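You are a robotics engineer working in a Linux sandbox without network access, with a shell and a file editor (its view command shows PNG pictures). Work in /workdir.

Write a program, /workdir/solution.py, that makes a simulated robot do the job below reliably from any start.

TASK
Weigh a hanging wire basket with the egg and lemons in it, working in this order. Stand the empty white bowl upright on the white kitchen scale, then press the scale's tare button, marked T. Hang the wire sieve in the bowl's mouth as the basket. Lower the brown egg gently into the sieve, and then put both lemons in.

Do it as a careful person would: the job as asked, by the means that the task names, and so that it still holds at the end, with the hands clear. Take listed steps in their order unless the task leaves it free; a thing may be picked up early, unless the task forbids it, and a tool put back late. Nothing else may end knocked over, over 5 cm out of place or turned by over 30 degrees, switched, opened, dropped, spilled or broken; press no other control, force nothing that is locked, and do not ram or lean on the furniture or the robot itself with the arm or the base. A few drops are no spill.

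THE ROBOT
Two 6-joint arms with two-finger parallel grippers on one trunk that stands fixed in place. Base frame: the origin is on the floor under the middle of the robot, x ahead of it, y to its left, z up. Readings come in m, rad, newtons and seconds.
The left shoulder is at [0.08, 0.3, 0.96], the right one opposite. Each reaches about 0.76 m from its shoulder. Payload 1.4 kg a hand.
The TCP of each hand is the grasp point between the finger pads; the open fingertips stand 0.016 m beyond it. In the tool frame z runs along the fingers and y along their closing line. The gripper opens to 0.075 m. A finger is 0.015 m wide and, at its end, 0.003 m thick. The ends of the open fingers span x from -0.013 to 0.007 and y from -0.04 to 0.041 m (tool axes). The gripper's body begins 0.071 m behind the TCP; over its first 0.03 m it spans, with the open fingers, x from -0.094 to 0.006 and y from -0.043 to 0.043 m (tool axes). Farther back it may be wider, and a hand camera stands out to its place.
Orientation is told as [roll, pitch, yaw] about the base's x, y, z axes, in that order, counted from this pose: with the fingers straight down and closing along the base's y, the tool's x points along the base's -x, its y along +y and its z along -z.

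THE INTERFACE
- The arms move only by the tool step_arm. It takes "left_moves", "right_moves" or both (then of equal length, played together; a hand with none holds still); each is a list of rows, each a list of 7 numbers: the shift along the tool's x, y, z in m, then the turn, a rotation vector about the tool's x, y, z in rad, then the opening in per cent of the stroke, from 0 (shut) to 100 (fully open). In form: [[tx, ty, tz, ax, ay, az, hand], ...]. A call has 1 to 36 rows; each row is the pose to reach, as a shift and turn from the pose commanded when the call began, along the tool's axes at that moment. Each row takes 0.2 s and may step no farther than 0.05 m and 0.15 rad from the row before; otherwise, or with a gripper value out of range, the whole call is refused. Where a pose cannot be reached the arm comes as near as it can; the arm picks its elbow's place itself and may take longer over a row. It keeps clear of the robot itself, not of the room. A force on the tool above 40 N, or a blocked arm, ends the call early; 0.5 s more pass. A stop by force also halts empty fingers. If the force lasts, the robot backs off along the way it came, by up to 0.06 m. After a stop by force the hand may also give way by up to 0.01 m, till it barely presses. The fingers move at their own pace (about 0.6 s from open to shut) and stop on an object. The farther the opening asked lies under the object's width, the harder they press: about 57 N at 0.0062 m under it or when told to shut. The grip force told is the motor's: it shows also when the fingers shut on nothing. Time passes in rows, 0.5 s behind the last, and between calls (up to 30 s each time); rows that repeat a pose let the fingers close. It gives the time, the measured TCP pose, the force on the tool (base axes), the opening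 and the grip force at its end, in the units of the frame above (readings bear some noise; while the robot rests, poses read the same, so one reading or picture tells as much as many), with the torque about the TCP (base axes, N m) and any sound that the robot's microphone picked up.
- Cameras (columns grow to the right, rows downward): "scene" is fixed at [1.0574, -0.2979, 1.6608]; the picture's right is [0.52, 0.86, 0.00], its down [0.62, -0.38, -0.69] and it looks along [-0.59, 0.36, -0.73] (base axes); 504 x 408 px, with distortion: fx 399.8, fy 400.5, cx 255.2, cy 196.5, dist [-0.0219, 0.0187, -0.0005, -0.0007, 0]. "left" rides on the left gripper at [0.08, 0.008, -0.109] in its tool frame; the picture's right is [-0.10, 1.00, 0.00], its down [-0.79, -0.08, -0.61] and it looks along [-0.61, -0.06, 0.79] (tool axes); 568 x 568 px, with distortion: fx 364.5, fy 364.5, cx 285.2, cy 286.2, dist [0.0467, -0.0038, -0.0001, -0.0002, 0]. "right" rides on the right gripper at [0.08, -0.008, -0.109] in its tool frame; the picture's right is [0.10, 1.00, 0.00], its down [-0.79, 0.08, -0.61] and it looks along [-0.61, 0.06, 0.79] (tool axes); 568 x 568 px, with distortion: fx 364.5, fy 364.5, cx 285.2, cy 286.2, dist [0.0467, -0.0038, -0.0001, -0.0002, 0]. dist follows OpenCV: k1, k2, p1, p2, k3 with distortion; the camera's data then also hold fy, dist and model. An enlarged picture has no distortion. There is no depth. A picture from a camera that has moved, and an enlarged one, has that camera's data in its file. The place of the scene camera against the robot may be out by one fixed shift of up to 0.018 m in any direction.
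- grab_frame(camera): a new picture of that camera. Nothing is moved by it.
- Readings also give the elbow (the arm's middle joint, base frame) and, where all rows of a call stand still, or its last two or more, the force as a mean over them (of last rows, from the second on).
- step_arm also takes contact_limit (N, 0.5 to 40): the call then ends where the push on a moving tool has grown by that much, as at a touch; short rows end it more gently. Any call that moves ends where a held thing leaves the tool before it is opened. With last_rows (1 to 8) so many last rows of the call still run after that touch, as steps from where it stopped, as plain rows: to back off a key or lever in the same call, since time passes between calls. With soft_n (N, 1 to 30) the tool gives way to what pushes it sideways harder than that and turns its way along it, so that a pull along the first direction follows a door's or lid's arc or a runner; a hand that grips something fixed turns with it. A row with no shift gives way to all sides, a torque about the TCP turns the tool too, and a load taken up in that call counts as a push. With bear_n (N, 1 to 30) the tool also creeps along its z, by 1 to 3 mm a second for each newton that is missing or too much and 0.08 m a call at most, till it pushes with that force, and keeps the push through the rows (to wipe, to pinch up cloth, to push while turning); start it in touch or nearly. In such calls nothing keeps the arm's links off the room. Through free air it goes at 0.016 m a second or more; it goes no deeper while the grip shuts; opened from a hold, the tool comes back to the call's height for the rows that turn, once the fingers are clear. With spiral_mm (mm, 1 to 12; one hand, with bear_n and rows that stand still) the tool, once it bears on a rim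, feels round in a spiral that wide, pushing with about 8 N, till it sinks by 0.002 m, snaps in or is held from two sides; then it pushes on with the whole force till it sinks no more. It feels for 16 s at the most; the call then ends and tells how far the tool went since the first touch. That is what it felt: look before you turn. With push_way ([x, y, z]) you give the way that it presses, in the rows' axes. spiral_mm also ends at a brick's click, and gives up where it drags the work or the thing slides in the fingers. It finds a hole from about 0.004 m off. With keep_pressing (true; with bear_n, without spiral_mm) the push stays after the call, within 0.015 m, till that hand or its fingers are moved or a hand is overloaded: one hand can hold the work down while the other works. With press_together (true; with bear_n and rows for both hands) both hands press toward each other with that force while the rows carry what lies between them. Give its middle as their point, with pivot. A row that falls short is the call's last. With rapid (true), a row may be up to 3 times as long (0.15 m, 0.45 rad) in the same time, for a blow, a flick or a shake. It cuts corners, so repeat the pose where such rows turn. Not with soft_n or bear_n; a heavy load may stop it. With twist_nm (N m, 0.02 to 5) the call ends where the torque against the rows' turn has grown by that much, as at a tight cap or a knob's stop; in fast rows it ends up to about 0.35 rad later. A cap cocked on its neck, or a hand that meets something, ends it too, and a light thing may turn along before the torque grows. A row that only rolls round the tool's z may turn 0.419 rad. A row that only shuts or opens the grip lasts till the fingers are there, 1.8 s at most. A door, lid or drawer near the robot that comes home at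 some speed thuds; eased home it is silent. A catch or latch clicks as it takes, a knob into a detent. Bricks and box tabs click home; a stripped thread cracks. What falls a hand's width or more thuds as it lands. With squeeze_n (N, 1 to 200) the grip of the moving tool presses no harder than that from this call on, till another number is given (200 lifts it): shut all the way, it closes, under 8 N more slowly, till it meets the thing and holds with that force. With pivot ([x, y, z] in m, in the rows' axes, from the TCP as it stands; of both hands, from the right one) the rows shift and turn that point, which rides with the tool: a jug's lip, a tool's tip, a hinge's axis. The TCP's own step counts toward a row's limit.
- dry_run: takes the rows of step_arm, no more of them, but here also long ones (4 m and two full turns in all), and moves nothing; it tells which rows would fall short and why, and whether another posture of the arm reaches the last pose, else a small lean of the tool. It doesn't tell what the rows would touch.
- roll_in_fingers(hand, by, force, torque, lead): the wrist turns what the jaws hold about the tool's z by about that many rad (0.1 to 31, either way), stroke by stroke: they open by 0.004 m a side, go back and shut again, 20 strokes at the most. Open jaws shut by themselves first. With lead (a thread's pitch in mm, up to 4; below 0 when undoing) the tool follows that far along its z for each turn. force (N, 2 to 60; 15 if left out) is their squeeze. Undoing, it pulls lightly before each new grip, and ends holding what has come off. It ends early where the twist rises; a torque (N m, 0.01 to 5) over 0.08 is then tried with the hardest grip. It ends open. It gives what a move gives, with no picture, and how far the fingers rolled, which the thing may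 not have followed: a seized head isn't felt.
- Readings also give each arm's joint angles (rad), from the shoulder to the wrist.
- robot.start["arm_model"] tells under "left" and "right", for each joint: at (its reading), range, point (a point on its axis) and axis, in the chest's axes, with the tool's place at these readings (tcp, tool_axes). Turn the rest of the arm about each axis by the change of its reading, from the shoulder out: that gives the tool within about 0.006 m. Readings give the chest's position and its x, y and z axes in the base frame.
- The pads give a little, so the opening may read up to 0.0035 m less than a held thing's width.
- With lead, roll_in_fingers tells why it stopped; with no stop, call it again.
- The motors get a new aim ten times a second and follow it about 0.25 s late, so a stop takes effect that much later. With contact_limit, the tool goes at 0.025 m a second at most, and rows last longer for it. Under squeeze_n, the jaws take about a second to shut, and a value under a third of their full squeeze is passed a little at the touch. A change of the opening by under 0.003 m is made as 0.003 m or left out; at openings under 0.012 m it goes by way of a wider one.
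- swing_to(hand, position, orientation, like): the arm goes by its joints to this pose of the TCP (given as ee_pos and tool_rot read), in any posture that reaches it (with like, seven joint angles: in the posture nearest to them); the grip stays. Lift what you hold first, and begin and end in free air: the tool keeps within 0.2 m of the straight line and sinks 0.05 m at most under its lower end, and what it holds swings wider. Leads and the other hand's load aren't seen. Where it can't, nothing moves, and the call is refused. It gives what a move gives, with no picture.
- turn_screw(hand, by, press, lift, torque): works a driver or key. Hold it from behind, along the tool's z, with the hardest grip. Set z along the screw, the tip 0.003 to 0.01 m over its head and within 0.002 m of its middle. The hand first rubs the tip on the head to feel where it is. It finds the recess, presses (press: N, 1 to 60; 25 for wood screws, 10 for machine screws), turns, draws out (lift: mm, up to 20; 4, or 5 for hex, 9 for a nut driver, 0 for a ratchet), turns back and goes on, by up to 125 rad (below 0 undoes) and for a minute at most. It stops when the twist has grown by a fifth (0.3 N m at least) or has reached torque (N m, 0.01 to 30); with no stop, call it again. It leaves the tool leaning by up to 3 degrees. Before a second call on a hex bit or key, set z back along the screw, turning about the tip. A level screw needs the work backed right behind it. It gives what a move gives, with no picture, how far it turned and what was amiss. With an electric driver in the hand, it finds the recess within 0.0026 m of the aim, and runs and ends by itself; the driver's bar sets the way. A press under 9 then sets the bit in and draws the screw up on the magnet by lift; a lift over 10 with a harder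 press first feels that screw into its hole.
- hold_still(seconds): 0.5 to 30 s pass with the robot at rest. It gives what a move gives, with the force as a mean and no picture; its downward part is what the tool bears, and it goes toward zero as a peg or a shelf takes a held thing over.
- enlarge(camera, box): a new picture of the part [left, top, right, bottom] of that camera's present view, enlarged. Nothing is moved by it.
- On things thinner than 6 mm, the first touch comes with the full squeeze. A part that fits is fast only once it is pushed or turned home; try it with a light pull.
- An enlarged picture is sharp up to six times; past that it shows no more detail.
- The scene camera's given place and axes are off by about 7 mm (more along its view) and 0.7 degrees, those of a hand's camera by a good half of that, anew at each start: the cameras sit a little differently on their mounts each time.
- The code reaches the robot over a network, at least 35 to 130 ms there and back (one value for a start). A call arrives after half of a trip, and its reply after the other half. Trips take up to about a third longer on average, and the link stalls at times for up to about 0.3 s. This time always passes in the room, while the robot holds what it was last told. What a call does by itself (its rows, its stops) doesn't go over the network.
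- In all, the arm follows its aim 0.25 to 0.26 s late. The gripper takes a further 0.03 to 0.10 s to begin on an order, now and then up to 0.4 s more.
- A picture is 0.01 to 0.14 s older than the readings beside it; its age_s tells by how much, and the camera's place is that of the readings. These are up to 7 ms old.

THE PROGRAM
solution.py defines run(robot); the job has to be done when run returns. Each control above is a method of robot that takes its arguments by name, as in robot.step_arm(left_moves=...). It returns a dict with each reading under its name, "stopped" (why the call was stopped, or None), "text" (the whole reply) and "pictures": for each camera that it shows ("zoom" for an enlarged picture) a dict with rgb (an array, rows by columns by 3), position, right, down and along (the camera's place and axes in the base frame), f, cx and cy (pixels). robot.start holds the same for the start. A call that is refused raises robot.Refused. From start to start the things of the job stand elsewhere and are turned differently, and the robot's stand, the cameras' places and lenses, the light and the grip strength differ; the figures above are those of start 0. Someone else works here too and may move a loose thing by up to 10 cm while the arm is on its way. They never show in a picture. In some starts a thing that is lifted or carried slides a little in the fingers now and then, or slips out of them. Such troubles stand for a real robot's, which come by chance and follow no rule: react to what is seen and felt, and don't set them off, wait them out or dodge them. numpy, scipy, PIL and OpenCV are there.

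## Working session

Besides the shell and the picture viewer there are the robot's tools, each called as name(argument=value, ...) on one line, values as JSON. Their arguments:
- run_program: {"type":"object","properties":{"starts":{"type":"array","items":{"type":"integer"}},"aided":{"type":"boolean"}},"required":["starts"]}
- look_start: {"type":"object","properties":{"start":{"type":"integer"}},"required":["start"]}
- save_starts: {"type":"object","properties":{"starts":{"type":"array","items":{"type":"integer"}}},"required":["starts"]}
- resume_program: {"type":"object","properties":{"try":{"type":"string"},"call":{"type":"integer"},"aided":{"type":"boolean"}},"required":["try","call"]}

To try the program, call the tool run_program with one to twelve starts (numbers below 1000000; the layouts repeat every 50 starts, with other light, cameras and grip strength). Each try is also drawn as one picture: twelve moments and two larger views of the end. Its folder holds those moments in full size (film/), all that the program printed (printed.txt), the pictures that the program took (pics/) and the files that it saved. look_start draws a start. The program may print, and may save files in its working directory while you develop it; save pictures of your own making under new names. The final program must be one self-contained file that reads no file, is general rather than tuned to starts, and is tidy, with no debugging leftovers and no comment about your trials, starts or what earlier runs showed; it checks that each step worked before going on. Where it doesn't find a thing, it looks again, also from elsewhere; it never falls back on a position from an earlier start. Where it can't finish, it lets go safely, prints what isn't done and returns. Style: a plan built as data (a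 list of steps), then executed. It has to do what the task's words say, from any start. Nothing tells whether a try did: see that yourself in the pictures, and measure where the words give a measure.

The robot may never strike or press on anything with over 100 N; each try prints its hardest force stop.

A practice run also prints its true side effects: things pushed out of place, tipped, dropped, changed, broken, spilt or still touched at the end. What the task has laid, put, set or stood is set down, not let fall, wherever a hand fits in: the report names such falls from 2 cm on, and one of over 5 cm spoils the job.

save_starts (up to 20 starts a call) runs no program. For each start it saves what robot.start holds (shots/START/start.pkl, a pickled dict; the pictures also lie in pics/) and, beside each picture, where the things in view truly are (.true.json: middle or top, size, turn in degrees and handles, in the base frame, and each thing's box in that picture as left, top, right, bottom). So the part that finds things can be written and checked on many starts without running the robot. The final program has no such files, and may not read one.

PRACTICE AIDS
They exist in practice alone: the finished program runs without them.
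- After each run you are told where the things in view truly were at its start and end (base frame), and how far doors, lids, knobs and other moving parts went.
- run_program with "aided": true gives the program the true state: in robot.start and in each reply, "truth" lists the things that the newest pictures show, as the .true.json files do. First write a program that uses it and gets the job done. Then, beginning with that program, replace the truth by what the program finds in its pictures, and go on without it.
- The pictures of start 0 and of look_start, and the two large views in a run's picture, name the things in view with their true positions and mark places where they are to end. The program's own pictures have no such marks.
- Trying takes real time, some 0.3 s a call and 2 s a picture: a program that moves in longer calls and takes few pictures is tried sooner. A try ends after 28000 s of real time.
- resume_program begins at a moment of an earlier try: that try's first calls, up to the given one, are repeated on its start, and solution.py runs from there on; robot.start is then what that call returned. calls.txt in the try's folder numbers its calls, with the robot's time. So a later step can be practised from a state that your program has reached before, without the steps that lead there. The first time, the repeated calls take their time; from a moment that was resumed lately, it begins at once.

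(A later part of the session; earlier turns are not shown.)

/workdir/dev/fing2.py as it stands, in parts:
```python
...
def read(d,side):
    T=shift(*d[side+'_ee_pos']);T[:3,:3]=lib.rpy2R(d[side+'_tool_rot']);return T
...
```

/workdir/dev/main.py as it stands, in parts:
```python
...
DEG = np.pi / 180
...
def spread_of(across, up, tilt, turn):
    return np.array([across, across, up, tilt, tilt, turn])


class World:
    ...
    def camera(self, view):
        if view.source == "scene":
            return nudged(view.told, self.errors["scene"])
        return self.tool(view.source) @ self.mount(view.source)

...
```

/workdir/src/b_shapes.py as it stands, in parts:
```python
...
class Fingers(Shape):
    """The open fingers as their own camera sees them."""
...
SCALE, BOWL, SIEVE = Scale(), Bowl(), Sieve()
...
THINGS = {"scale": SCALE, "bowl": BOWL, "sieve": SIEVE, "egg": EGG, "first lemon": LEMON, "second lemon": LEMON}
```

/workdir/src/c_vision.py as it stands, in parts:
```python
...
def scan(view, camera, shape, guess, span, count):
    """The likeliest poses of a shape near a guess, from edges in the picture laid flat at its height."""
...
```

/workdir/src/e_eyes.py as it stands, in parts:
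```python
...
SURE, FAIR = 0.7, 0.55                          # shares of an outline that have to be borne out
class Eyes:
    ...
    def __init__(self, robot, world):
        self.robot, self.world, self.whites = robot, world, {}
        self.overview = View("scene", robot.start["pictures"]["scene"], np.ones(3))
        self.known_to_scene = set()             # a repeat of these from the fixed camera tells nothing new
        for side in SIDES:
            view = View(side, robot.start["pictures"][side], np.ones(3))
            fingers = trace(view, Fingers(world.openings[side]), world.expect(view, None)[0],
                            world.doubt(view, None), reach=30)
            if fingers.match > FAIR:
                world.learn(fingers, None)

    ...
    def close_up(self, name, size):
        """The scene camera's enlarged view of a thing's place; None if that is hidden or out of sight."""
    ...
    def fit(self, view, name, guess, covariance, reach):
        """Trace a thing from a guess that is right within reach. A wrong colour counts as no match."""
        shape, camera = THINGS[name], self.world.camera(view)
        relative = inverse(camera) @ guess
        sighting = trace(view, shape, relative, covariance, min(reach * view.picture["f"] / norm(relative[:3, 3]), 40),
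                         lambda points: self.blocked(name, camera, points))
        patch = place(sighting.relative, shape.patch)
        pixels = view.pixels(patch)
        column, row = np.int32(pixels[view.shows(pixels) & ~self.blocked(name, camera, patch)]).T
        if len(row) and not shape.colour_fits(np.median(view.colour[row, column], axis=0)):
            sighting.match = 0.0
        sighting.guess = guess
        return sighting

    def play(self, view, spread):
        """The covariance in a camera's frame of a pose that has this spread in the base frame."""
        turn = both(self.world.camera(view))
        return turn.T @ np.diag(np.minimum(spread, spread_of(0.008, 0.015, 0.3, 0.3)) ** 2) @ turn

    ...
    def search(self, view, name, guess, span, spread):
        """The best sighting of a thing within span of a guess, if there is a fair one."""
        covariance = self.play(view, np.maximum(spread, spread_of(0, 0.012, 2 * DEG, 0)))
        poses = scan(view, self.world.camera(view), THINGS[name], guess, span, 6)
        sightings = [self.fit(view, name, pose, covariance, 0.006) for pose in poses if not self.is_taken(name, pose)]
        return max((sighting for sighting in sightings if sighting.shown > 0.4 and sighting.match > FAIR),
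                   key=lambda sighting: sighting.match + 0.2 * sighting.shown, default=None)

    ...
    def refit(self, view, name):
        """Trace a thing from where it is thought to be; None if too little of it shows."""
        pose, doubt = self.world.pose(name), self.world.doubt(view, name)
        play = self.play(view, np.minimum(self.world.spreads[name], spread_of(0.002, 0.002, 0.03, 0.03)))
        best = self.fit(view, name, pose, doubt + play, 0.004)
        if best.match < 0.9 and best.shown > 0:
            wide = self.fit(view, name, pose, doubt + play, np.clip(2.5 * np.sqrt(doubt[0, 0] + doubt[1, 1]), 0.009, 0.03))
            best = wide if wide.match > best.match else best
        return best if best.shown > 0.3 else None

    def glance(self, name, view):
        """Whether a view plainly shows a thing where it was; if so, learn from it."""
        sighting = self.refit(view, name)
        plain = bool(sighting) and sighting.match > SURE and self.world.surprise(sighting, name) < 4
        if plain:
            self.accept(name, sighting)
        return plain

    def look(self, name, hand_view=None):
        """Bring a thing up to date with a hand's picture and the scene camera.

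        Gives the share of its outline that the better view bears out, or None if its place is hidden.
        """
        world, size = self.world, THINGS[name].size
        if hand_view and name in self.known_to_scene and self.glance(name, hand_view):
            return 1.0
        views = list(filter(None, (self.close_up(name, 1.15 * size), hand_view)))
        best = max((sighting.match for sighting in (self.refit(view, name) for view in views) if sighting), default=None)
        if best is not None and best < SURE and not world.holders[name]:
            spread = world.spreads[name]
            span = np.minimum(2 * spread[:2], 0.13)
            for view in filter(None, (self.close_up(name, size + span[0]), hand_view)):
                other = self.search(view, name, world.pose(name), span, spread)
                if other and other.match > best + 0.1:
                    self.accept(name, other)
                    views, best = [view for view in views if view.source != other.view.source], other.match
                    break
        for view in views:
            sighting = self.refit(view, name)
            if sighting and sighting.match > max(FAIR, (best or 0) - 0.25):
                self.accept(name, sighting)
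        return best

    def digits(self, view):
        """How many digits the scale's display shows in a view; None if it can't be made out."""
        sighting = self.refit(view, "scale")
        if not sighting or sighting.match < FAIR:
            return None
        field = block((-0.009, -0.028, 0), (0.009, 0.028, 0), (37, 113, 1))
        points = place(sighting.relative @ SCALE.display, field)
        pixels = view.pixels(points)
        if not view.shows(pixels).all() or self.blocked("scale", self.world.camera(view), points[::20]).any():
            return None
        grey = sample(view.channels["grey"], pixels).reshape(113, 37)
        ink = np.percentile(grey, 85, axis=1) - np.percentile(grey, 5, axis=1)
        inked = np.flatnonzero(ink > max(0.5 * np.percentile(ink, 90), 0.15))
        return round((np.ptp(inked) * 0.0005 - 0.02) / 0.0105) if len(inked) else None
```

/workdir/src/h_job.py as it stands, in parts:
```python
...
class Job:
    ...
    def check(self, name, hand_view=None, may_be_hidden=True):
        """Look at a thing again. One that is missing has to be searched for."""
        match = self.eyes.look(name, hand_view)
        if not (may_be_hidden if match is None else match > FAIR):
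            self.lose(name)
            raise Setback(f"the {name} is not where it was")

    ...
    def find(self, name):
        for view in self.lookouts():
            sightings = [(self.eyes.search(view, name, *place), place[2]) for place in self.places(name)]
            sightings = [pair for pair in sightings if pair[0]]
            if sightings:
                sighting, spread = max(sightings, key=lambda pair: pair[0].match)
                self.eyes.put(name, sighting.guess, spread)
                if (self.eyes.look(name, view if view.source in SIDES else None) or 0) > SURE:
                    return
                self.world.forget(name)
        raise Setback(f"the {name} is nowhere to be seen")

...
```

```bash
cd /workdir; cat src/f_planner.py src/g_arm.py; cat dev/hooks.py dev/mk.sh
```

```text
# ---------------------------------------------------------------- planning

FAULT = 1000                                    # the cost of a pose that is out of reach or collides
CLUTTER = COUNTER + 0.13                        # other things may stand this high, away from the known ones


def lack(value, wanted, unit):
    """The cost of a value that falls short."""
    return (np.maximum(wanted - value, 0) / unit) ** 2


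def best_of(cost, ranges, rounds=16, count=160, first=None):
    """The values within ranges that cost least, and their cost, by differential evolution."""
    random, (low, high) = np.random.default_rng(0), np.transpose(ranges)
    trials = random.uniform(low, high, (5 * count, len(low)))
    if first is not None:
        trials[0] = first
    kept, costs = trials[:0], np.zeros(0)
    for _ in range(rounds):
        kept, costs = np.r_[kept, trials], np.r_[costs, cost(*trials.T)]
        order = np.argsort(costs)[:count // 8]
        kept, costs = kept[order], costs[order]
        one, two, three = kept[random.integers(len(kept), size=(3, count))]
        jitter = random.normal(size=one.shape) * (high - low) * random.choice((0.003, 0.02, 0.1), (count, 1))
        trials = np.clip(one + 0.6 * (two - three) + jitter * (random.random(one.shape) < 0.5), low, high)
    return kept[0], costs[0]


def between(start, end, share):
    """A pose part of the way from one to another nearby."""
    pose = start + share * (end - start)
    pose[..., :3, :3] /= norm(pose[..., :3, :3], axis=-2, keepdims=True)
    return pose


def heading_to(side, point):
    return np.arctan2(*(point - arm_base(side))[1::-1])


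def drawn_back(tool, length):
    return tool @ shift(z=-length)


class Room:
    """The obstacles as they stand now, as one arm has to mind them."""

    def __init__(self, world, side):
        self.side, self.offset = side, world.offset(side)
        self.poses = {name: world.pose(name) for name in world.poses if not world.holders[name]}
        self.open_ground = [*self.poses.items(), *world.origins.items()]

    def clearances(self, pose, body, without=()):
        """How far a body at each of these poses is from the worktop's clutter, and from each thing."""
        points, radii = place(np.float32(pose), np.float32(body[:, :3])), np.float32(body[:, 3])

        def aside(thing):
            return np.hypot(points[..., 0] - np.float32(thing[0, 3]), points[..., 1] - np.float32(thing[1, 3]))

        apart = np.full(points.shape[:-1], np.inf)
        for name, thing in self.open_ground:
            apart = np.minimum(apart, aside(thing) - THINGS[name].size / 3)
        gaps = [points[..., 2] - np.interp(apart, (0.15, 0.19), (COUNTER, CLUTTER))]
        for name, thing in self.poses.items():
            if name not in without:
                close = aside(thing) < THINGS[name].size * 1.4 + 0.06
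                gaps.append(np.full(close.shape, 0.1))
                gaps[-1][close] = THINGS[name].distance(place(np.float32(inverse(thing)), points[close]))
        return np.array([(distances - radii).min(-1) for distances in gaps])

    def clearance(self, pose, body, without=()):
        return self.clearances(pose, body, without).min(0)

    def crowding(self, pose, body, wanted=0.012, without=()):
        clear = self.clearance(pose, body, without)
        return lack(clear, wanted, 0.004) + lack(clear, 0.005, 0.0015) + FAULT * (clear < 0.001) * (1 - 50 * clear)

    def strain(self, pose):
        """The cost of reaching these tool poses."""
        joints, stretch = joints_for(self.side, pose)
        joints = joints - self.offset
        spare = np.minimum(joints - JOINT_LOW, JOINT_HIGH - joints)[..., (0, 1, 3, 4, 5)].min(-1)
        beyond = np.maximum(0.005 - stretch, 0) * 50 + np.maximum(0.04 - spare, 0) * 5
        return lack(stretch, 0.025, 0.01) + lack(spare, 0.2, 0.1) + FAULT * (beyond > 0) * (1 + beyond)

    def path(self, start, end, hand, load=None):
        """Joint angles on a way that arches over whatever is between. A load is (pose in the tool, shape)."""
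        share, tested = np.linspace(0, 1, 41)[:, None], np.r_[1, 2:39:2, 39]
        arch, skew = np.sin(np.pi * share), np.sin(2 * np.pi * share)

        def ways(*bends):
            bends = np.transpose(bends)[..., None, :]
            return start + share * (end - start) + arch * bends[..., :6] + skew * bends[..., 6:]

        def clearances(tools):
            clear = self.clearances(tools, hand)
            return np.concatenate([clear, self.clearances(tools @ load[0], load[1].body)]) if load else clear

        ends = tool_at(self.side, np.array([start, end]))
        first, last = clearances(ends).T[:, :, None, None]
        run = share[tested, 0] * norm(gap(*ends) * spread_of(1, 1, 0.15, 0.15))

        def margin(slope, most):
            """Each clearance may begin and end as small as it is at the way's ends."""
            return np.minimum(np.minimum(first + slope * run, last + slope * run[::-1]), most)

        def cost(*bends):
            joints = ways(*bends)[..., tested, :]
            tools = tool_at(self.side, joints)
            clear = clearances(tools)
            total = (lack(clear, margin(0.4, 0.04), 0.006) + FAULT * (clear < margin(0.1, 0.014) - 0.004)).sum(0)
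            total += lack(np.minimum(joints - JOINT_LOW, JOINT_HIGH - joints).min(-1), 0.05, 0.01)
            total += lack(joints[..., 2], 0.3, 0.05) + lack(tools[..., 0, 3], 0.2, 0.02)
            if load and not isinstance(load[1], Fruit):
                total += lack(-tilt_of(tools @ load[0]), -12 * DEG, 4 * DEG)
            return total.sum(-1) + 10 * np.square(bends).sum(0)

        bends = np.zeros(12)
        if cost(*bends[:, None]) > 0.5:
            bends, price = best_of(cost, [(-0.7, 0.7)] * 6 + [(-0.25, 0.25)] * 6, 18, 64, first=bends)
            if price > FAULT:
                raise Setback("no free way for the arm")
        return ways(*bends)

    def viewpoint(self, point, rolls):
        """A tool pose, high above everything, from which the hand's camera looks down on a point."""
        hand = hand_body(STROKE)

        def tool(turn, tilt, roll, far):
            aim = pointing(heading_to(self.side, point) + turn, tilt) @ spin(Z, roll)
            return shift(*point) @ aim @ shift(0.36 * far - 0.08, 0, 0.11 - far)

        def cost(turn, tilt, roll, far):
            pose = tool(turn, tilt, roll, far)
            lowest = place(pose, hand[:, :3])[..., 2].min(-1)
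            slant = np.pi - tilt_of(pose @ spin(Y, -0.35))
            return (self.strain(pose) + self.crowding(pose, hand, 0.04) + lack(lowest, CLUTTER + 0.02, 0.005)
                    + (far / 0.2) ** 2 + 6 * slant ** 2 + 2 * turn ** 2)

        return tool(*best_of(cost, [(-0.6, 0.6), (0, 1.3), rolls, (0.28, 0.5)], 8, 80)[0])


Grasp = namedtuple("Grasp", "tool price values")
Delivery = namedtuple("Delivery", "over down price values")


class Handling:
    """How a kind of thing is gripped, and how it is brought onto its support.

    grasp and delivery turn batches of values, taken from their ranges, into tool poses and a cost.
    """
    hover, rise = 0.07, 0.03
    unloading = 0.6                             # the share of the arm's sag that is taken back before letting go

    def corrected(self, down, goal, held):
        """The set-down pose that brings a thing to its goal as it sits in the fingers now."""
        return goal @ inverse(held) if self.keeps_stance else moved(down, (goal - down @ held)[:3, 3])

    def taking(self, room, name, values):
        pose = room.poses[name]
        grasp, cost = self.grasp(pose, *values)
        hand, hover = hand_body(self.opening), drawn_back(grasp, self.hover)
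        cost = cost + room.strain(grasp) + room.strain(hover) + room.strain(moved(grasp, self.rise * UP))
        cost += (norm(grasp[..., :3, 3] - arm_base(room.side), axis=-1) / 0.22) ** 2
        cost += room.crowding(grasp, hand, 0.008) + room.crowding(drawn_back(grasp, 0.02), hand, 0.008)
        return grasp, cost + room.crowding(hover, hand)

    def giving(self, room, name, held, values):
        over, down, cost = self.delivery(room, name, held, *values)
        hand = hand_body(self.released(name))
        cost = cost + room.strain(over) + room.strain(down)
        for tool in (over, between(over, down, 0.5), down):
            cost += room.crowding(tool, hand, without=[name])
        return over, down, cost

    def plan_grasp(self, room, name, earlier=None):
        """The best grasp from which the thing can also be set down; if there is an earlier one, like that."""
        count = len(self.grasp_ranges)

        def cost(*values):
            grasp, total = self.taking(room, name, values[:count])
            if earlier:
                total += 2 * norm(grasp - earlier.tool, axis=(-1, -2))
            if self.keeps_stance:
                total += self.giving(room, name, inverse(grasp) @ room.poses[name], values[count:])[2]
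            return total

        ranges = self.grasp_ranges + self.delivery_ranges * self.keeps_stance
        values, price = best_of(cost, ranges, first=earlier and earlier.values)
        grasp = self.grasp(room.poses[name], *values[:count])[0]
        if not self.keeps_stance and not earlier and price < FAULT:
            price += self.plan_delivery(room, name, inverse(grasp) @ room.poses[name]).price
        return Grasp(grasp, price, values)

    def plan_delivery(self, room, name, held, earlier=None):
        """The tool's best poses over the support and at the set-down; if there are earlier ones, like those."""
        def cost(*values):
            over, _, total = self.giving(room, name, held, values)
            return total + 3 * norm(over - earlier.over, axis=(-1, -2)) if earlier else total

        values = best_of(cost, self.delivery_ranges, 5 * len(self.delivery_ranges) + 3, first=earlier and earlier.values)[0]
        return Delivery(*self.giving(room, name, held, values), values)

    def is_seated(self, poses, name):
        """Whether the thing rests on its support as it should."""
        offset = (poses[name] - self.seat(poses))[:3, 3]
        across, up, tilt = self.tolerances
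        return norm(offset[:2]) < across and abs(offset[2]) < up and tilt_of(poses[name]) <= tilt


class BowlHandling(Handling):
    """The bowl is pinched by its rim and stood on the scale's pan; on a distant scale, a little toward the robot."""
    support, keeps_stance = "scale", True
    opening, squeeze, widths = 0.044, 200, (0.002, 0.017)
    tolerances, landing = (0.036, 0.007, 6 * DEG), spread_of(0.1, 0.001, 0.5 * DEG, BOWL.turn)
    grasp_ranges = [(-np.pi, np.pi), (-0.3, 1.1), (-1, 1)]
    delivery_ranges = [(-np.pi, np.pi), (-0.016, 0.016), (-0.012, 0.012)]

    def released(self, name):
        return 0.03

    def seat(self, poses):
        return poses["scale"] @ SCALE.pan

    def grasp(self, pose, around, tilt, way):
        wall = pose @ spin(Z, around) @ shift(0.0698, 0, 0.054) @ spin(Y, 14 * DEG)
        return wall @ pointing(np.sign(way) * np.pi / 2, tilt), 2 * tilt ** 2

    def delivery(self, room, name, held, turn, x, y):
        goal = self.seat(room.poses) @ shift(x, y) @ spin(Z, turn)
        down = goal @ inverse(held)
        cost = (x ** 2 + y ** 2) / 0.008 ** 2 + lack(0.55 - goal[..., 0, 3], 0, 0.014)
        cost += room.crowding(moved(goal, 0.005 * UP), BOWL.body, without=[name, "scale"])
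        return moved(down, 0.02 * UP), down, cost


class SieveHandling(Handling):
    """The sieve is pinched across its handle and hung in the bowl's mouth."""
    support, keeps_stance = "bowl", True
    opening, squeeze, widths = 0.065, 200, (0.012, 0.034)
    tolerances, landing = (0.025, 0.015, 18 * DEG), spread_of(0.06, 0.005, 6 * DEG, SIEVE.turn)
    grasp_ranges = [(-0.19, -0.13), (0.0, 1.1)]
    delivery_ranges = [(-np.pi, np.pi)]
    hanging = 0.036                             # the height of its bottom over the bowl's foot

    def released(self, name):
        return 0.05

    def seat(self, poses):
        return moved(poses["bowl"], self.hanging * UP)

    def grasp(self, pose, along, tilt):
        grasp = pose @ shift(along, 0, SIEVE.height) @ pointing(0, tilt) @ shift(0.004, 0, 0.002)
        return grasp, ((along + 0.14) / 0.02) ** 2 + (tilt - 0.5) ** 2 * 4

    def delivery(self, room, name, held, turn):
        goal = shift(*self.seat(room.poses)[:3, 3]) @ spin(Z, turn)
        down = goal @ inverse(held)
        cost = 6 * turn ** 2
        for other, pose in room.poses.items():
            if isinstance(THINGS[other], Fruit):
                above = shift(*pose[:2, 3], self.seat(room.poses)[2, 3] + SIEVE.height)
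                cost = cost + lack(SIEVE.distance((inverse(goal) @ above)[..., :3, 3]), 0.08, 0.02)
        return moved(down, 0.06 * UP), down, cost


class FruitHandling(Handling):
    """An egg or a lemon is gripped across its width, and let go low in the basket, leaving room for the next."""
    support, keeps_stance = "sieve", False
    opening, unloading = STROKE, 0.3
    tolerances, landing = (0.07, 0.06, np.pi), spread_of(0.03, 0.006, 20 * DEG, Fruit.turn)
    grasp_ranges = [(-1, 1), (-0.3, 0.3), (-0.7, 0.7), (-0.9, 1.1), (-0.003, 0.008)]
    delivery_ranges = [(-0.05, 0.05), (-0.05, 0.05), (0.022, 0.12), (-0.7, 0.7), (0.1, 1.25), (-0.8, 0.8),
                       (-0.01, 0.07), (-0.1, 0.45)]

    def __init__(self, shape, squeeze, sparing=0.0):
        self.shape, self.squeeze = shape, squeeze
        self.sparing = sparing                  # the height that it may give for each metre off the basket's middle
        self.widths = (2 * shape.radius - 0.011, 2 * shape.radius + 0.009)

    def released(self, name):
        return 2 * self.shape.radius + 0.008

    def seat(self, poses):
        return poses["sieve"] @ shift(z=self.shape.radius + 0.008)

    def grasp(self, pose, way, skew, bank, tilt, depth):
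        axis = shift(*pose[:3, 3]) @ spin(Z, yaw_of(pose) + np.pi * (way < 0) + skew)
        grasp = axis @ spin(X, bank) @ pointing(0, tilt) @ shift(0.005 - 0.3 * depth, 0, -depth)
        return grasp, (skew / 0.1) ** 2 + (bank / 0.3) ** 2 + 4 * (tilt - 0.35) ** 2 + ((depth + 0.003) / 0.008) ** 2

    def delivery(self, room, name, held, x, y, z, turn, tilt, roll, back, more_tilt):
        sieve = room.poses["sieve"]
        heading = heading_to(room.side, sieve[:3, 3]) + turn
        middle, grip = (sieve @ shift(x, y, z))[..., :3, 3], spin(Z, roll) @ shift(*-held[:3, 3])
        down = moved(pointing(heading, tilt) @ grip, middle)
        high = np.maximum(sieve[2, 3] + SIEVE.height + self.shape.size + 0.005 - middle[..., 2], 0.03)
        way = np.stack([-back * np.cos(heading), -back * np.sin(heading), high], -1)
        over = moved(pointing(heading, tilt + more_tilt) @ grip, middle + way)
        cost = (z - self.sparing * np.hypot(x, y)) / 0.002 + lack(-z, -0.07, 0.005) + 2 * more_tilt ** 2 + roll ** 2
        for share, wanted in ((0, 0.015), (0.25, 0.012), (0.5, 0.008), (0.75, 0.004), (1, 0.002)):
            clear = room.clearance(between(over, down, share) @ held, self.shape.body, [name])
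            cost = cost + lack(clear, wanted, wanted / 3)
        return over, down, cost


HANDLING = {"bowl": BowlHandling(), "sieve": SieveHandling(), "egg": FruitHandling(EGG, squeeze=12, sparing=0.3),
            "first lemon": FruitHandling(LEMON, squeeze=25), "second lemon": FruitHandling(LEMON, squeeze=25)}


def plan_press(room):
    """The pose of the shut hand with its lowest corner on the tare button, and its cost."""
    button, hand = (room.poses["scale"] @ SCALE.button)[:3, 3], hand_body(0)

    def tool(turn, tilt):
        return shift(*button) @ pointing(heading_to(room.side, button) + turn, tilt) @ shift(-0.005, 0, -0.016)

    def cost(turn, tilt):
        pose = tool(turn, tilt)
        return (room.strain(moved(pose, 0.02 * UP)) + room.strain(drawn_back(pose, 0.07)) + turn ** 2 + 3 * tilt ** 2
                + room.crowding(moved(pose, 0.012 * UP), hand) + room.crowding(pose, hand, without=["scale"])
                + room.crowding(drawn_back(pose, 0.07), hand_body(STROKE)))

    values, price = best_of(cost, [(-0.8, 0.8), (0.2, 1.0)], 8, 80)
    return Grasp(tool(*values), price, values)


# ---------------------------------------------------------------- moving

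FREE, CARRYING, CLOSE = 0.04, 0.028, 0.012      # the longest step of a row


class Arm:
    """One arm. Each move is asked for as a step from where the arm has got to, so that its lag drops out."""

    def __init__(self, robot, world, side):
        self.robot, self.world, self.side = robot, world, side
        self.opening = STROKE
        self.parked = False
        self.heard = ""                         # during the last call

    @property
    def tool(self):
        return self.world.tool(self.side)

    @property
    def load(self):
        """The name of what the hand holds."""
        return next((name for name, holder in self.world.holders.items() if holder == self.side), None)

    @property
    def is_free(self):
        """Whether the hand is empty, open and above everything."""
        return not self.load and self.opening == STROKE and self.tool[2, 3] > CLUTTER

    def play(self, steps, openings, **options):
        """One call of step_arm."""
        rows = np.c_[steps[:, :3, 3], Rotation.from_matrix(steps[:, :3, :3]).as_rotvec(), 100 * openings / STROKE]
        try:
            reply = self.robot.step_arm(**{self.side + "_moves": rows.tolist()}, **options)
        except self.robot.Refused as refusal:
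            raise Setback(f"a move of the {self.side} arm was refused: {refusal}") from None
        self.world.note(reply)
        self.opening, self.parked = openings[-1], False
        self.heard = str(reply.get("heard", ""))
        if reply["stopped"]:
            if "left the tool" in reply["stopped"]:
                self.world.forget(self.load)
            raise Setback(f"the {self.side} arm stopped: {reply['stopped']}")

    def follow(self, way, pace):
        """Go along a list of true joint angles, easing in and out."""
        way = way - self.world.offset(self.side)
        steps = np.diff(tool_at(self.side, way), axis=0)
        lengths = np.maximum(norm(steps[:, :3, 3], axis=1) / pace, norm(steps[:, :3, :3], axis=(1, 2)) / 0.19)
        run = np.r_[0, np.cumsum(lengths + 1e-9)]
        count = int(1.35 * run[-1]) + 1
        share = np.arange(count + 1) / count
        marks = run[-1] * (share - 0.33 * np.sin(2 * np.pi * share) / (2 * np.pi))
        tools = tool_at(self.side, np.transpose([np.interp(marks, run, column) for column in way.T]))
        for first in range(0, count, 36):
            steps = inverse(tools[first]) @ tools[first + 1:first + 37]
            self.play(steps, np.full(len(steps), self.opening))

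    def slide(self, goal, pace=CLOSE):
        """Go straight to a pose."""
        start = self.tool
        line = np.array([nudged(start, share * gap(goal, start)) for share in np.linspace(0, 1, 9)])
        self.follow(joints_for(self.side, line)[0], pace)

    def settle(self, goal, tolerance=0.0015, tries=4):
        """Go straight to a pose, and on until the readings agree with it."""
        for _ in range(tries):
            miss = gap(goal, self.tool)
            if norm(miss[:3]) < tolerance and norm(miss[3:]) < 10 * tolerance:
                break
            self.slide(goal)

    def travel(self, goal):
        """Go to a pose by a way that is clear of everything."""
        load = self.load and (self.world.poses[self.load], THINGS[self.load])
        way = Room(self.world, self.side).path(self.world.joints(self.side), joints_for(self.side, goal)[0],
                                               hand_body(self.world.openings[self.side]), load)
        self.follow(way, CARRYING if load else FREE)

    def set_fingers(self, opening, rows=3, **options):
        openings = np.r_[np.linspace(self.opening, opening, rows + 1)[1:], opening]
        self.play(np.tile(np.eye(4), (rows + 1, 1, 1)), openings, **options)

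    def rise(self, height):
        """Lift the hand until no part of it is below a height, drawing it in where it could not reach."""
        goal = moved(self.tool, UP * max(height - place(self.tool, hand_body(STROKE)[:, :3])[:, 2].min(), 0))
        inward = -0.005 * spin(Z, heading_to(self.side, goal[:3, 3]))[:3, 0]
        for _ in range(20):
            if joints_for(self.side, goal)[1] < 0.012:
                goal = moved(goal, inward)
        if not is_near(goal, self.tool, 0.003, 1):
            self.slide(goal, CARRYING)

    def park(self, eye, swings=(20, 45, 70, 95)):
        """Fold the arm up at the side, at the swing where it hides least of the worktop from an eye."""
        if self.parked:
            return
        middle, span = np.r_[WORK_MIDDLE, COUNTER], np.r_[WORK_SPAN, 0] * 0.8
        sights = eye + np.linspace(0, 1, 25)[:, None, None] * (block(middle - span, middle + span, (6, 9, 1)) - eye)

        def posture(swing):
            return np.array([swing * DEG * SIDES[self.side], -0.45, 1.55, 1.4, 0, 0])

        def hidden(swing):
            spots = np.array([frame[:3, 3] for frame in links(self.side, posture(swing))[1:]])
            spots = np.r_[spots, (spots[1:] + spots[:-1]) / 2]
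            return (norm(sights[:, :, None] - spots, axis=-1).min((0, 2)) < 0.09).sum() + swing / 30

        self.travel(tool_at(self.side, posture(min(swings, key=hidden))))
        self.parked = True


# ================================================================ dev hooks
import copy, pickle, sys, time, traceback
sys.path.insert(0, '/workdir/dev')
np.set_printoptions(suppress=True, linewidth=200, precision=1)
LOG = open('log.txt', 'w', buffering=1)
STATE = dict(truth={}, t=0, calls=0, shots=[], reply=None)
_print = print
def log(*a): _print(f"[{STATE['calls']:3d} {STATE['t']:5.1f}]", *a, file=LOG)
def print(*a): _print(*a); log('#####', *a)
def true_of(things):
    T = {}; lem = []
    for t in things:
        n = t['name']
        if n == 'cereal bowl': T['bowl'] = np.array(t['centre']) - (0, 0, .034)
        if n == 'kitchen scale pan': T['scale'] = np.array(t['top']) - (.018, 0, .018)
        if n == 'sieve': T['sieve'] = np.array(t['centre'])
        if n == 'egg': T['egg'] = np.array(t['centre'])
        if n == 'lemon': lem.append(np.array(t['centre']))
    T['lemons'] = lem
    return T
def err(world, name):
    T = STATE['truth']
    if name not in world.poses: return 'unknown'
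    P = world.pose(name); p = P[:3, 3]
    if name == 'sieve': p = (P @ shift(-.0625, 0, .0545))[:3, 3]
    t = min(T['lemons'], key=lambda l: norm(l - p)) if 'lemon' in name and T.get('lemons') else T.get(name)
    return f"at {P[:3,3]*1e3} yaw {np.degrees(yaw_of(P)):.0f} tilt {np.degrees(tilt_of(P)):.1f}" + ('' if t is None else f' err {(p-t)*1e3}')
class Spy:
    def __init__(s, r): s.r = r; s.start = r.start; s.Refused = r.Refused
    def __getattr__(s, k):
        f = getattr(s.r, k)
        def g(**kw):
            rep = f(**kw); STATE['calls'] += 1; STATE['t'] = rep.get('t', STATE['t'])
            if rep.get('truth'): STATE['truth'] = true_of(rep['truth']); STATE['raw'] = rep['truth']
            odd = [(a, rep[a]) for a in rep if a not in ('stopped', 'text', 't', 'pictures', 'truth') and not a.startswith(('left_', 'right_', 'chest')) and 'allow a turn' not in a and 'times; it has' not in a and a != 'taken']
            if odd or rep.get('stopped'): log('   !!', rep.get('stopped'), odd)
            if k == 'step_arm': STATE['reply'] = rep
            return rep
        return g
def wrap(cls, name):
    def deco(h):
        f = getattr(cls, name); setattr(cls, name, lambda *a, **k: h(f, *a, **k))
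    return deco
def force(side):
    r = STATE['reply']; return f"F {np.array(r[side+'_contact_force'])} w {r[side+'_grip_width']*1e3:.1f} g {r[side+'_finger_force']}"
@wrap(Arm, 'slide')
def _(f, s, goal, *a, **k):
    d = gap(goal, s.tool); r = f(s, goal, *a, **k); m = gap(s.tool, goal)
    log(f'  slide {s.side} by {d[:3]*1e3} {np.degrees(norm(d[3:])):.0f}deg -> off {m[:3]*1e3} {np.degrees(norm(m[3:])):.1f}', force(s.side)); return r
@wrap(Arm, 'travel')
def _(f, s, goal):
    f(s, goal); m = gap(s.tool, goal)
    log(f'  travel {s.side} to {goal[:3,3]*1e3} tilt {180-np.degrees(tilt_of(goal)):.0f} off {m[:3]*1e3} {np.degrees(norm(m[3:])):.1f}', STATE['path'], force(s.side))
@wrap(Arm, 'set_fingers')
def _(f, s, o, *a, **k):
    t = s.tool; r = f(s, o, *a, **k); log(f'  fingers {s.side} {o*1e3:.0f}', force(s.side), 'moved', gap(s.tool, t)[:3]*1e3); return r
@wrap(Eyes, 'view')
def _(f, s, source, picture):
    known = source in s.whites; v = f(s, source, picture)
    if known and picture is not s.overview.picture:
        v.number = STATE['calls']
        STATE['shots'].append(dict(call=STATE['calls'], source=source, picture=picture, whites=dict(s.whites), world=copy.deepcopy(s.world.__dict__), truth=STATE.get('raw'), fits=[]))
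    return v
@wrap(Eyes, 'fit')
def _(f, s, view, name, *a):
    g = f(s, view, name, *a)
    for sh in STATE['shots'][::-1]:
        if sh['call'] == view.number: sh['fits'].append(dict(name=name, relative=g.relative, shown=g.shown, match=g.match)); break
    STATE.setdefault('fits', []).append(f"{view.source[0]}{view.number}:{g.shown:.2f}/{g.match:.2f}" + (f"/{s.world.surprise(g, name):.1f}" if name in s.world.poses else ''))
    return g
def fits():
    o = []
    for x in STATE.pop('fits', []):
        if x not in o: o.append(x)
    return ' '.join(o)
@wrap(Eyes, 'look')
def _(f, s, name, *a, **k):
    fits(); r = f(s, name, *a, **k); w = s.world
    held = f' held {w.poses[name][:3,3]*1e3} {np.degrees(Rotation.from_matrix(w.poses[name][:3,:3]).as_rotvec())}' if w.holders.get(name) else ''
    log(f'look {name} {r and round(r, 2)} [{fits()}]', err(w, name) + held); return r
@wrap(Room, 'path')
def _(f, s, start, end, hand, load=None):
    q = f(s, start, end, hand, load); T = tool_at(s.side, q)[8:-8]
    c = s.clearance(T, hand).min(); l = s.clearance(T @ load[0], load[1].body).min() if load else 1
    STATE['path'] = f'clr {c*1e3:.0f}/{min(l,.099)*1e3:.0f}'; return q
@wrap(Job, 'find')
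def _(f, s, name, *a, **k):
    fits()
    try: return f(s, name, *a, **k)
    finally: log(f'find {name} [{fits()}]', err(s.world, name))
@wrap(Handling, 'plan_grasp')
def _(f, s, room, name, *a, **k):
    r = f(s, room, name, *a, **k); log(f'plan grasp {name} {room.side} {r[1]:.1f} tilt {180-np.degrees(tilt_of(r[0])):.0f}'); return r
@wrap(Handling, 'plan_delivery')
def _(f, s, room, name, held, *a, **k):
    r = f(s, room, name, held, *a, **k)
    log(f'plan delivery {name} {r.price:.1f} tilt {180-np.degrees(tilt_of(r[1])):.0f} rel', ((r[1] @ held) - room.poses[s.support])[:3, 3] * 1e3)
    return r
@wrap(Job, 'let_go')
def _(f, s, arm, over):
    name = arm.load; w = s.world; before = w.pose(name); room = Room(w, arm.side)
    c = room.clearance(arm.tool, hand_body(HANDLING[name].released(name)))
    STATE['released'] = (name, before, c); f(s, arm, over)
@wrap(Job, 'inspect')
def _(f, s, arm, name):
    f(s, arm, name); n, before, c = STATE['released']; d = (s.world.pose(name) - before)[:3, 3] * 1e3
    log(f"release {name[:3]} d{np.hypot(*d[:2]):.0f},{d[2]:.0f} c{c*1e3:.0f}")
@wrap(Eyes, 'digits')
def _(f, s, v):
    r = f(s, v); log('digits', r); return r
@wrap(Job, '__init__')
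def _(f, s, r): STATE['job'] = s; f(s, r)
_run = run
def run(robot):
    if robot.start.get('truth'): STATE['truth'] = true_of(robot.start['truth'])
    try: _run(Spy(robot))
    except Exception: log(traceback.format_exc()); _print(traceback.format_exc()[-600:])
    try:
        e = STATE['job'].eyes; v = e.close_up('scale', .16)
        if v: cv2.imwrite('end.png', np.uint8(v.picture['rgb'])[..., ::-1])
    except Exception: pass
    pickle.dump(STATE['shots'], open('shots.pkl', 'wb'))
#!/bin/bash
cd /workdir; cat src/*.py > dev/main.py
if [ "$1" = final ]; then cp dev/main.py solution.py; else cat dev/main.py dev/hooks.py > solution.py; fi
python3 -m py_compile solution.py && wc -l solution.py
```

```bash
cd /workdir; python3 - <<'E'
import re
def sub(path, pairs):
    s = open(path).read()
    for a, b in pairs:
        assert s.count(a) == 1, (path, a, s.count(a))
        s = s.replace(a, b)
    open(path, 'w').write(s)
s = open('src/e_eyes.py').read()
s = re.sub(r'SURE, FAIR = .*\n\n\n', '', s)
open('src/e_eyes.py', 'w').write(s)
sub('src/e_eyes.py', [
 ('fingers.match > FAIR', 'fingers.match > Fingers.fair'),
 ('''            sighting.match = 0.0
''', '''            sighting.match = 0.0
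        if not len(row) and isinstance(shape, Fruit):
            sighting.shown = 0.0
'''),
 ('''        covariance = self.play(view, np.maximum(spread, spread_of(0, 0.012, 2 * DEG, 0)))
        poses = scan(view, self.world.camera(view), THINGS[name], guess, span, 6)
''', '''        shape, covariance = THINGS[name], self.play(view, np.maximum(spread, spread_of(0, 0.012, 2 * DEG, 0)))
        poses = scan(view, self.world.camera(view), shape, guess, span, 6)
'''),
 ('''        return max((sighting for sighting in sightings if sighting.shown > 0.4 and sighting.match > FAIR),
''', '''        return max((sighting for sighting in sightings if sighting.shown > shape.telling and sighting.match > shape.fair),
'''),
 ('best.shown > 0.3 else', 'best.shown > 0.85 * THINGS[name].telling else'),
 ('sighting.match > SURE and self', 'sighting.match > THINGS[name].sure and self'),
 ('world, size = self.world, THINGS[name].size', 'world, shape = self.world, THINGS[name]'),
 ('self.close_up(name, 1.15 * size)', 'self.close_up(name, 1.15 * shape.size)'),
 ('best < SURE and', 'best < shape.sure and'),
 ('self.close_up(name, size + span[0])', 'self.close_up(name, shape.size + span[0])'),
 ('max(FAIR, (best or 0) - 0.25)', 'max(shape.fair, (best or 0) - 0.25)'),
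 ('sighting.match < FAIR', 'sighting.match < SCALE.fair'),
])
sub('src/h_job.py', [('match > FAIR', 'match > THINGS[name].fair'), ('or 0) > SURE', 'or 0) > THINGS[name].sure')])
E
grep -n "FAIR\|SURE" src/*; dev/mk.sh; cd dev; cat t_look.py; python3 t_look.py 011_start3 egg 193 194 213 224
```

```text
1753 solution.py
"t_look.py run name call [call...] : search a fruit in the basket in logged views"
from shots import *
S={s['call']:s for s in load(sys.argv[1])};n=sys.argv[2]
for c in sys.argv[3:]:
    W,E,v=setup(S[int(c)]);h=HANDLING[n]
    g=E.search(v,n,h.seat(W.poses),(.06,.06),h.landing)
    print(c,g and ((W.camera(v)@g.relative)[:3,3]*1e3,round(g.shown,2),round(g.match,2)),[t['centre'] for t in S[int(c)]['truth'] or [] if t['name'] in n])
193 (array([647.4,  25.2, 985.6]), np.float64(0.25), np.float64(1.0)) [[0.646, 0.022, 0.982]]
194 (array([648.2,  25.7, 986. ]), np.float64(0.25), np.float64(1.0)) [[0.646, 0.022, 0.982]]
213 None [[0.646, 0.022, 0.982]]
224 None [[0.646, 0.022, 0.982]]
```

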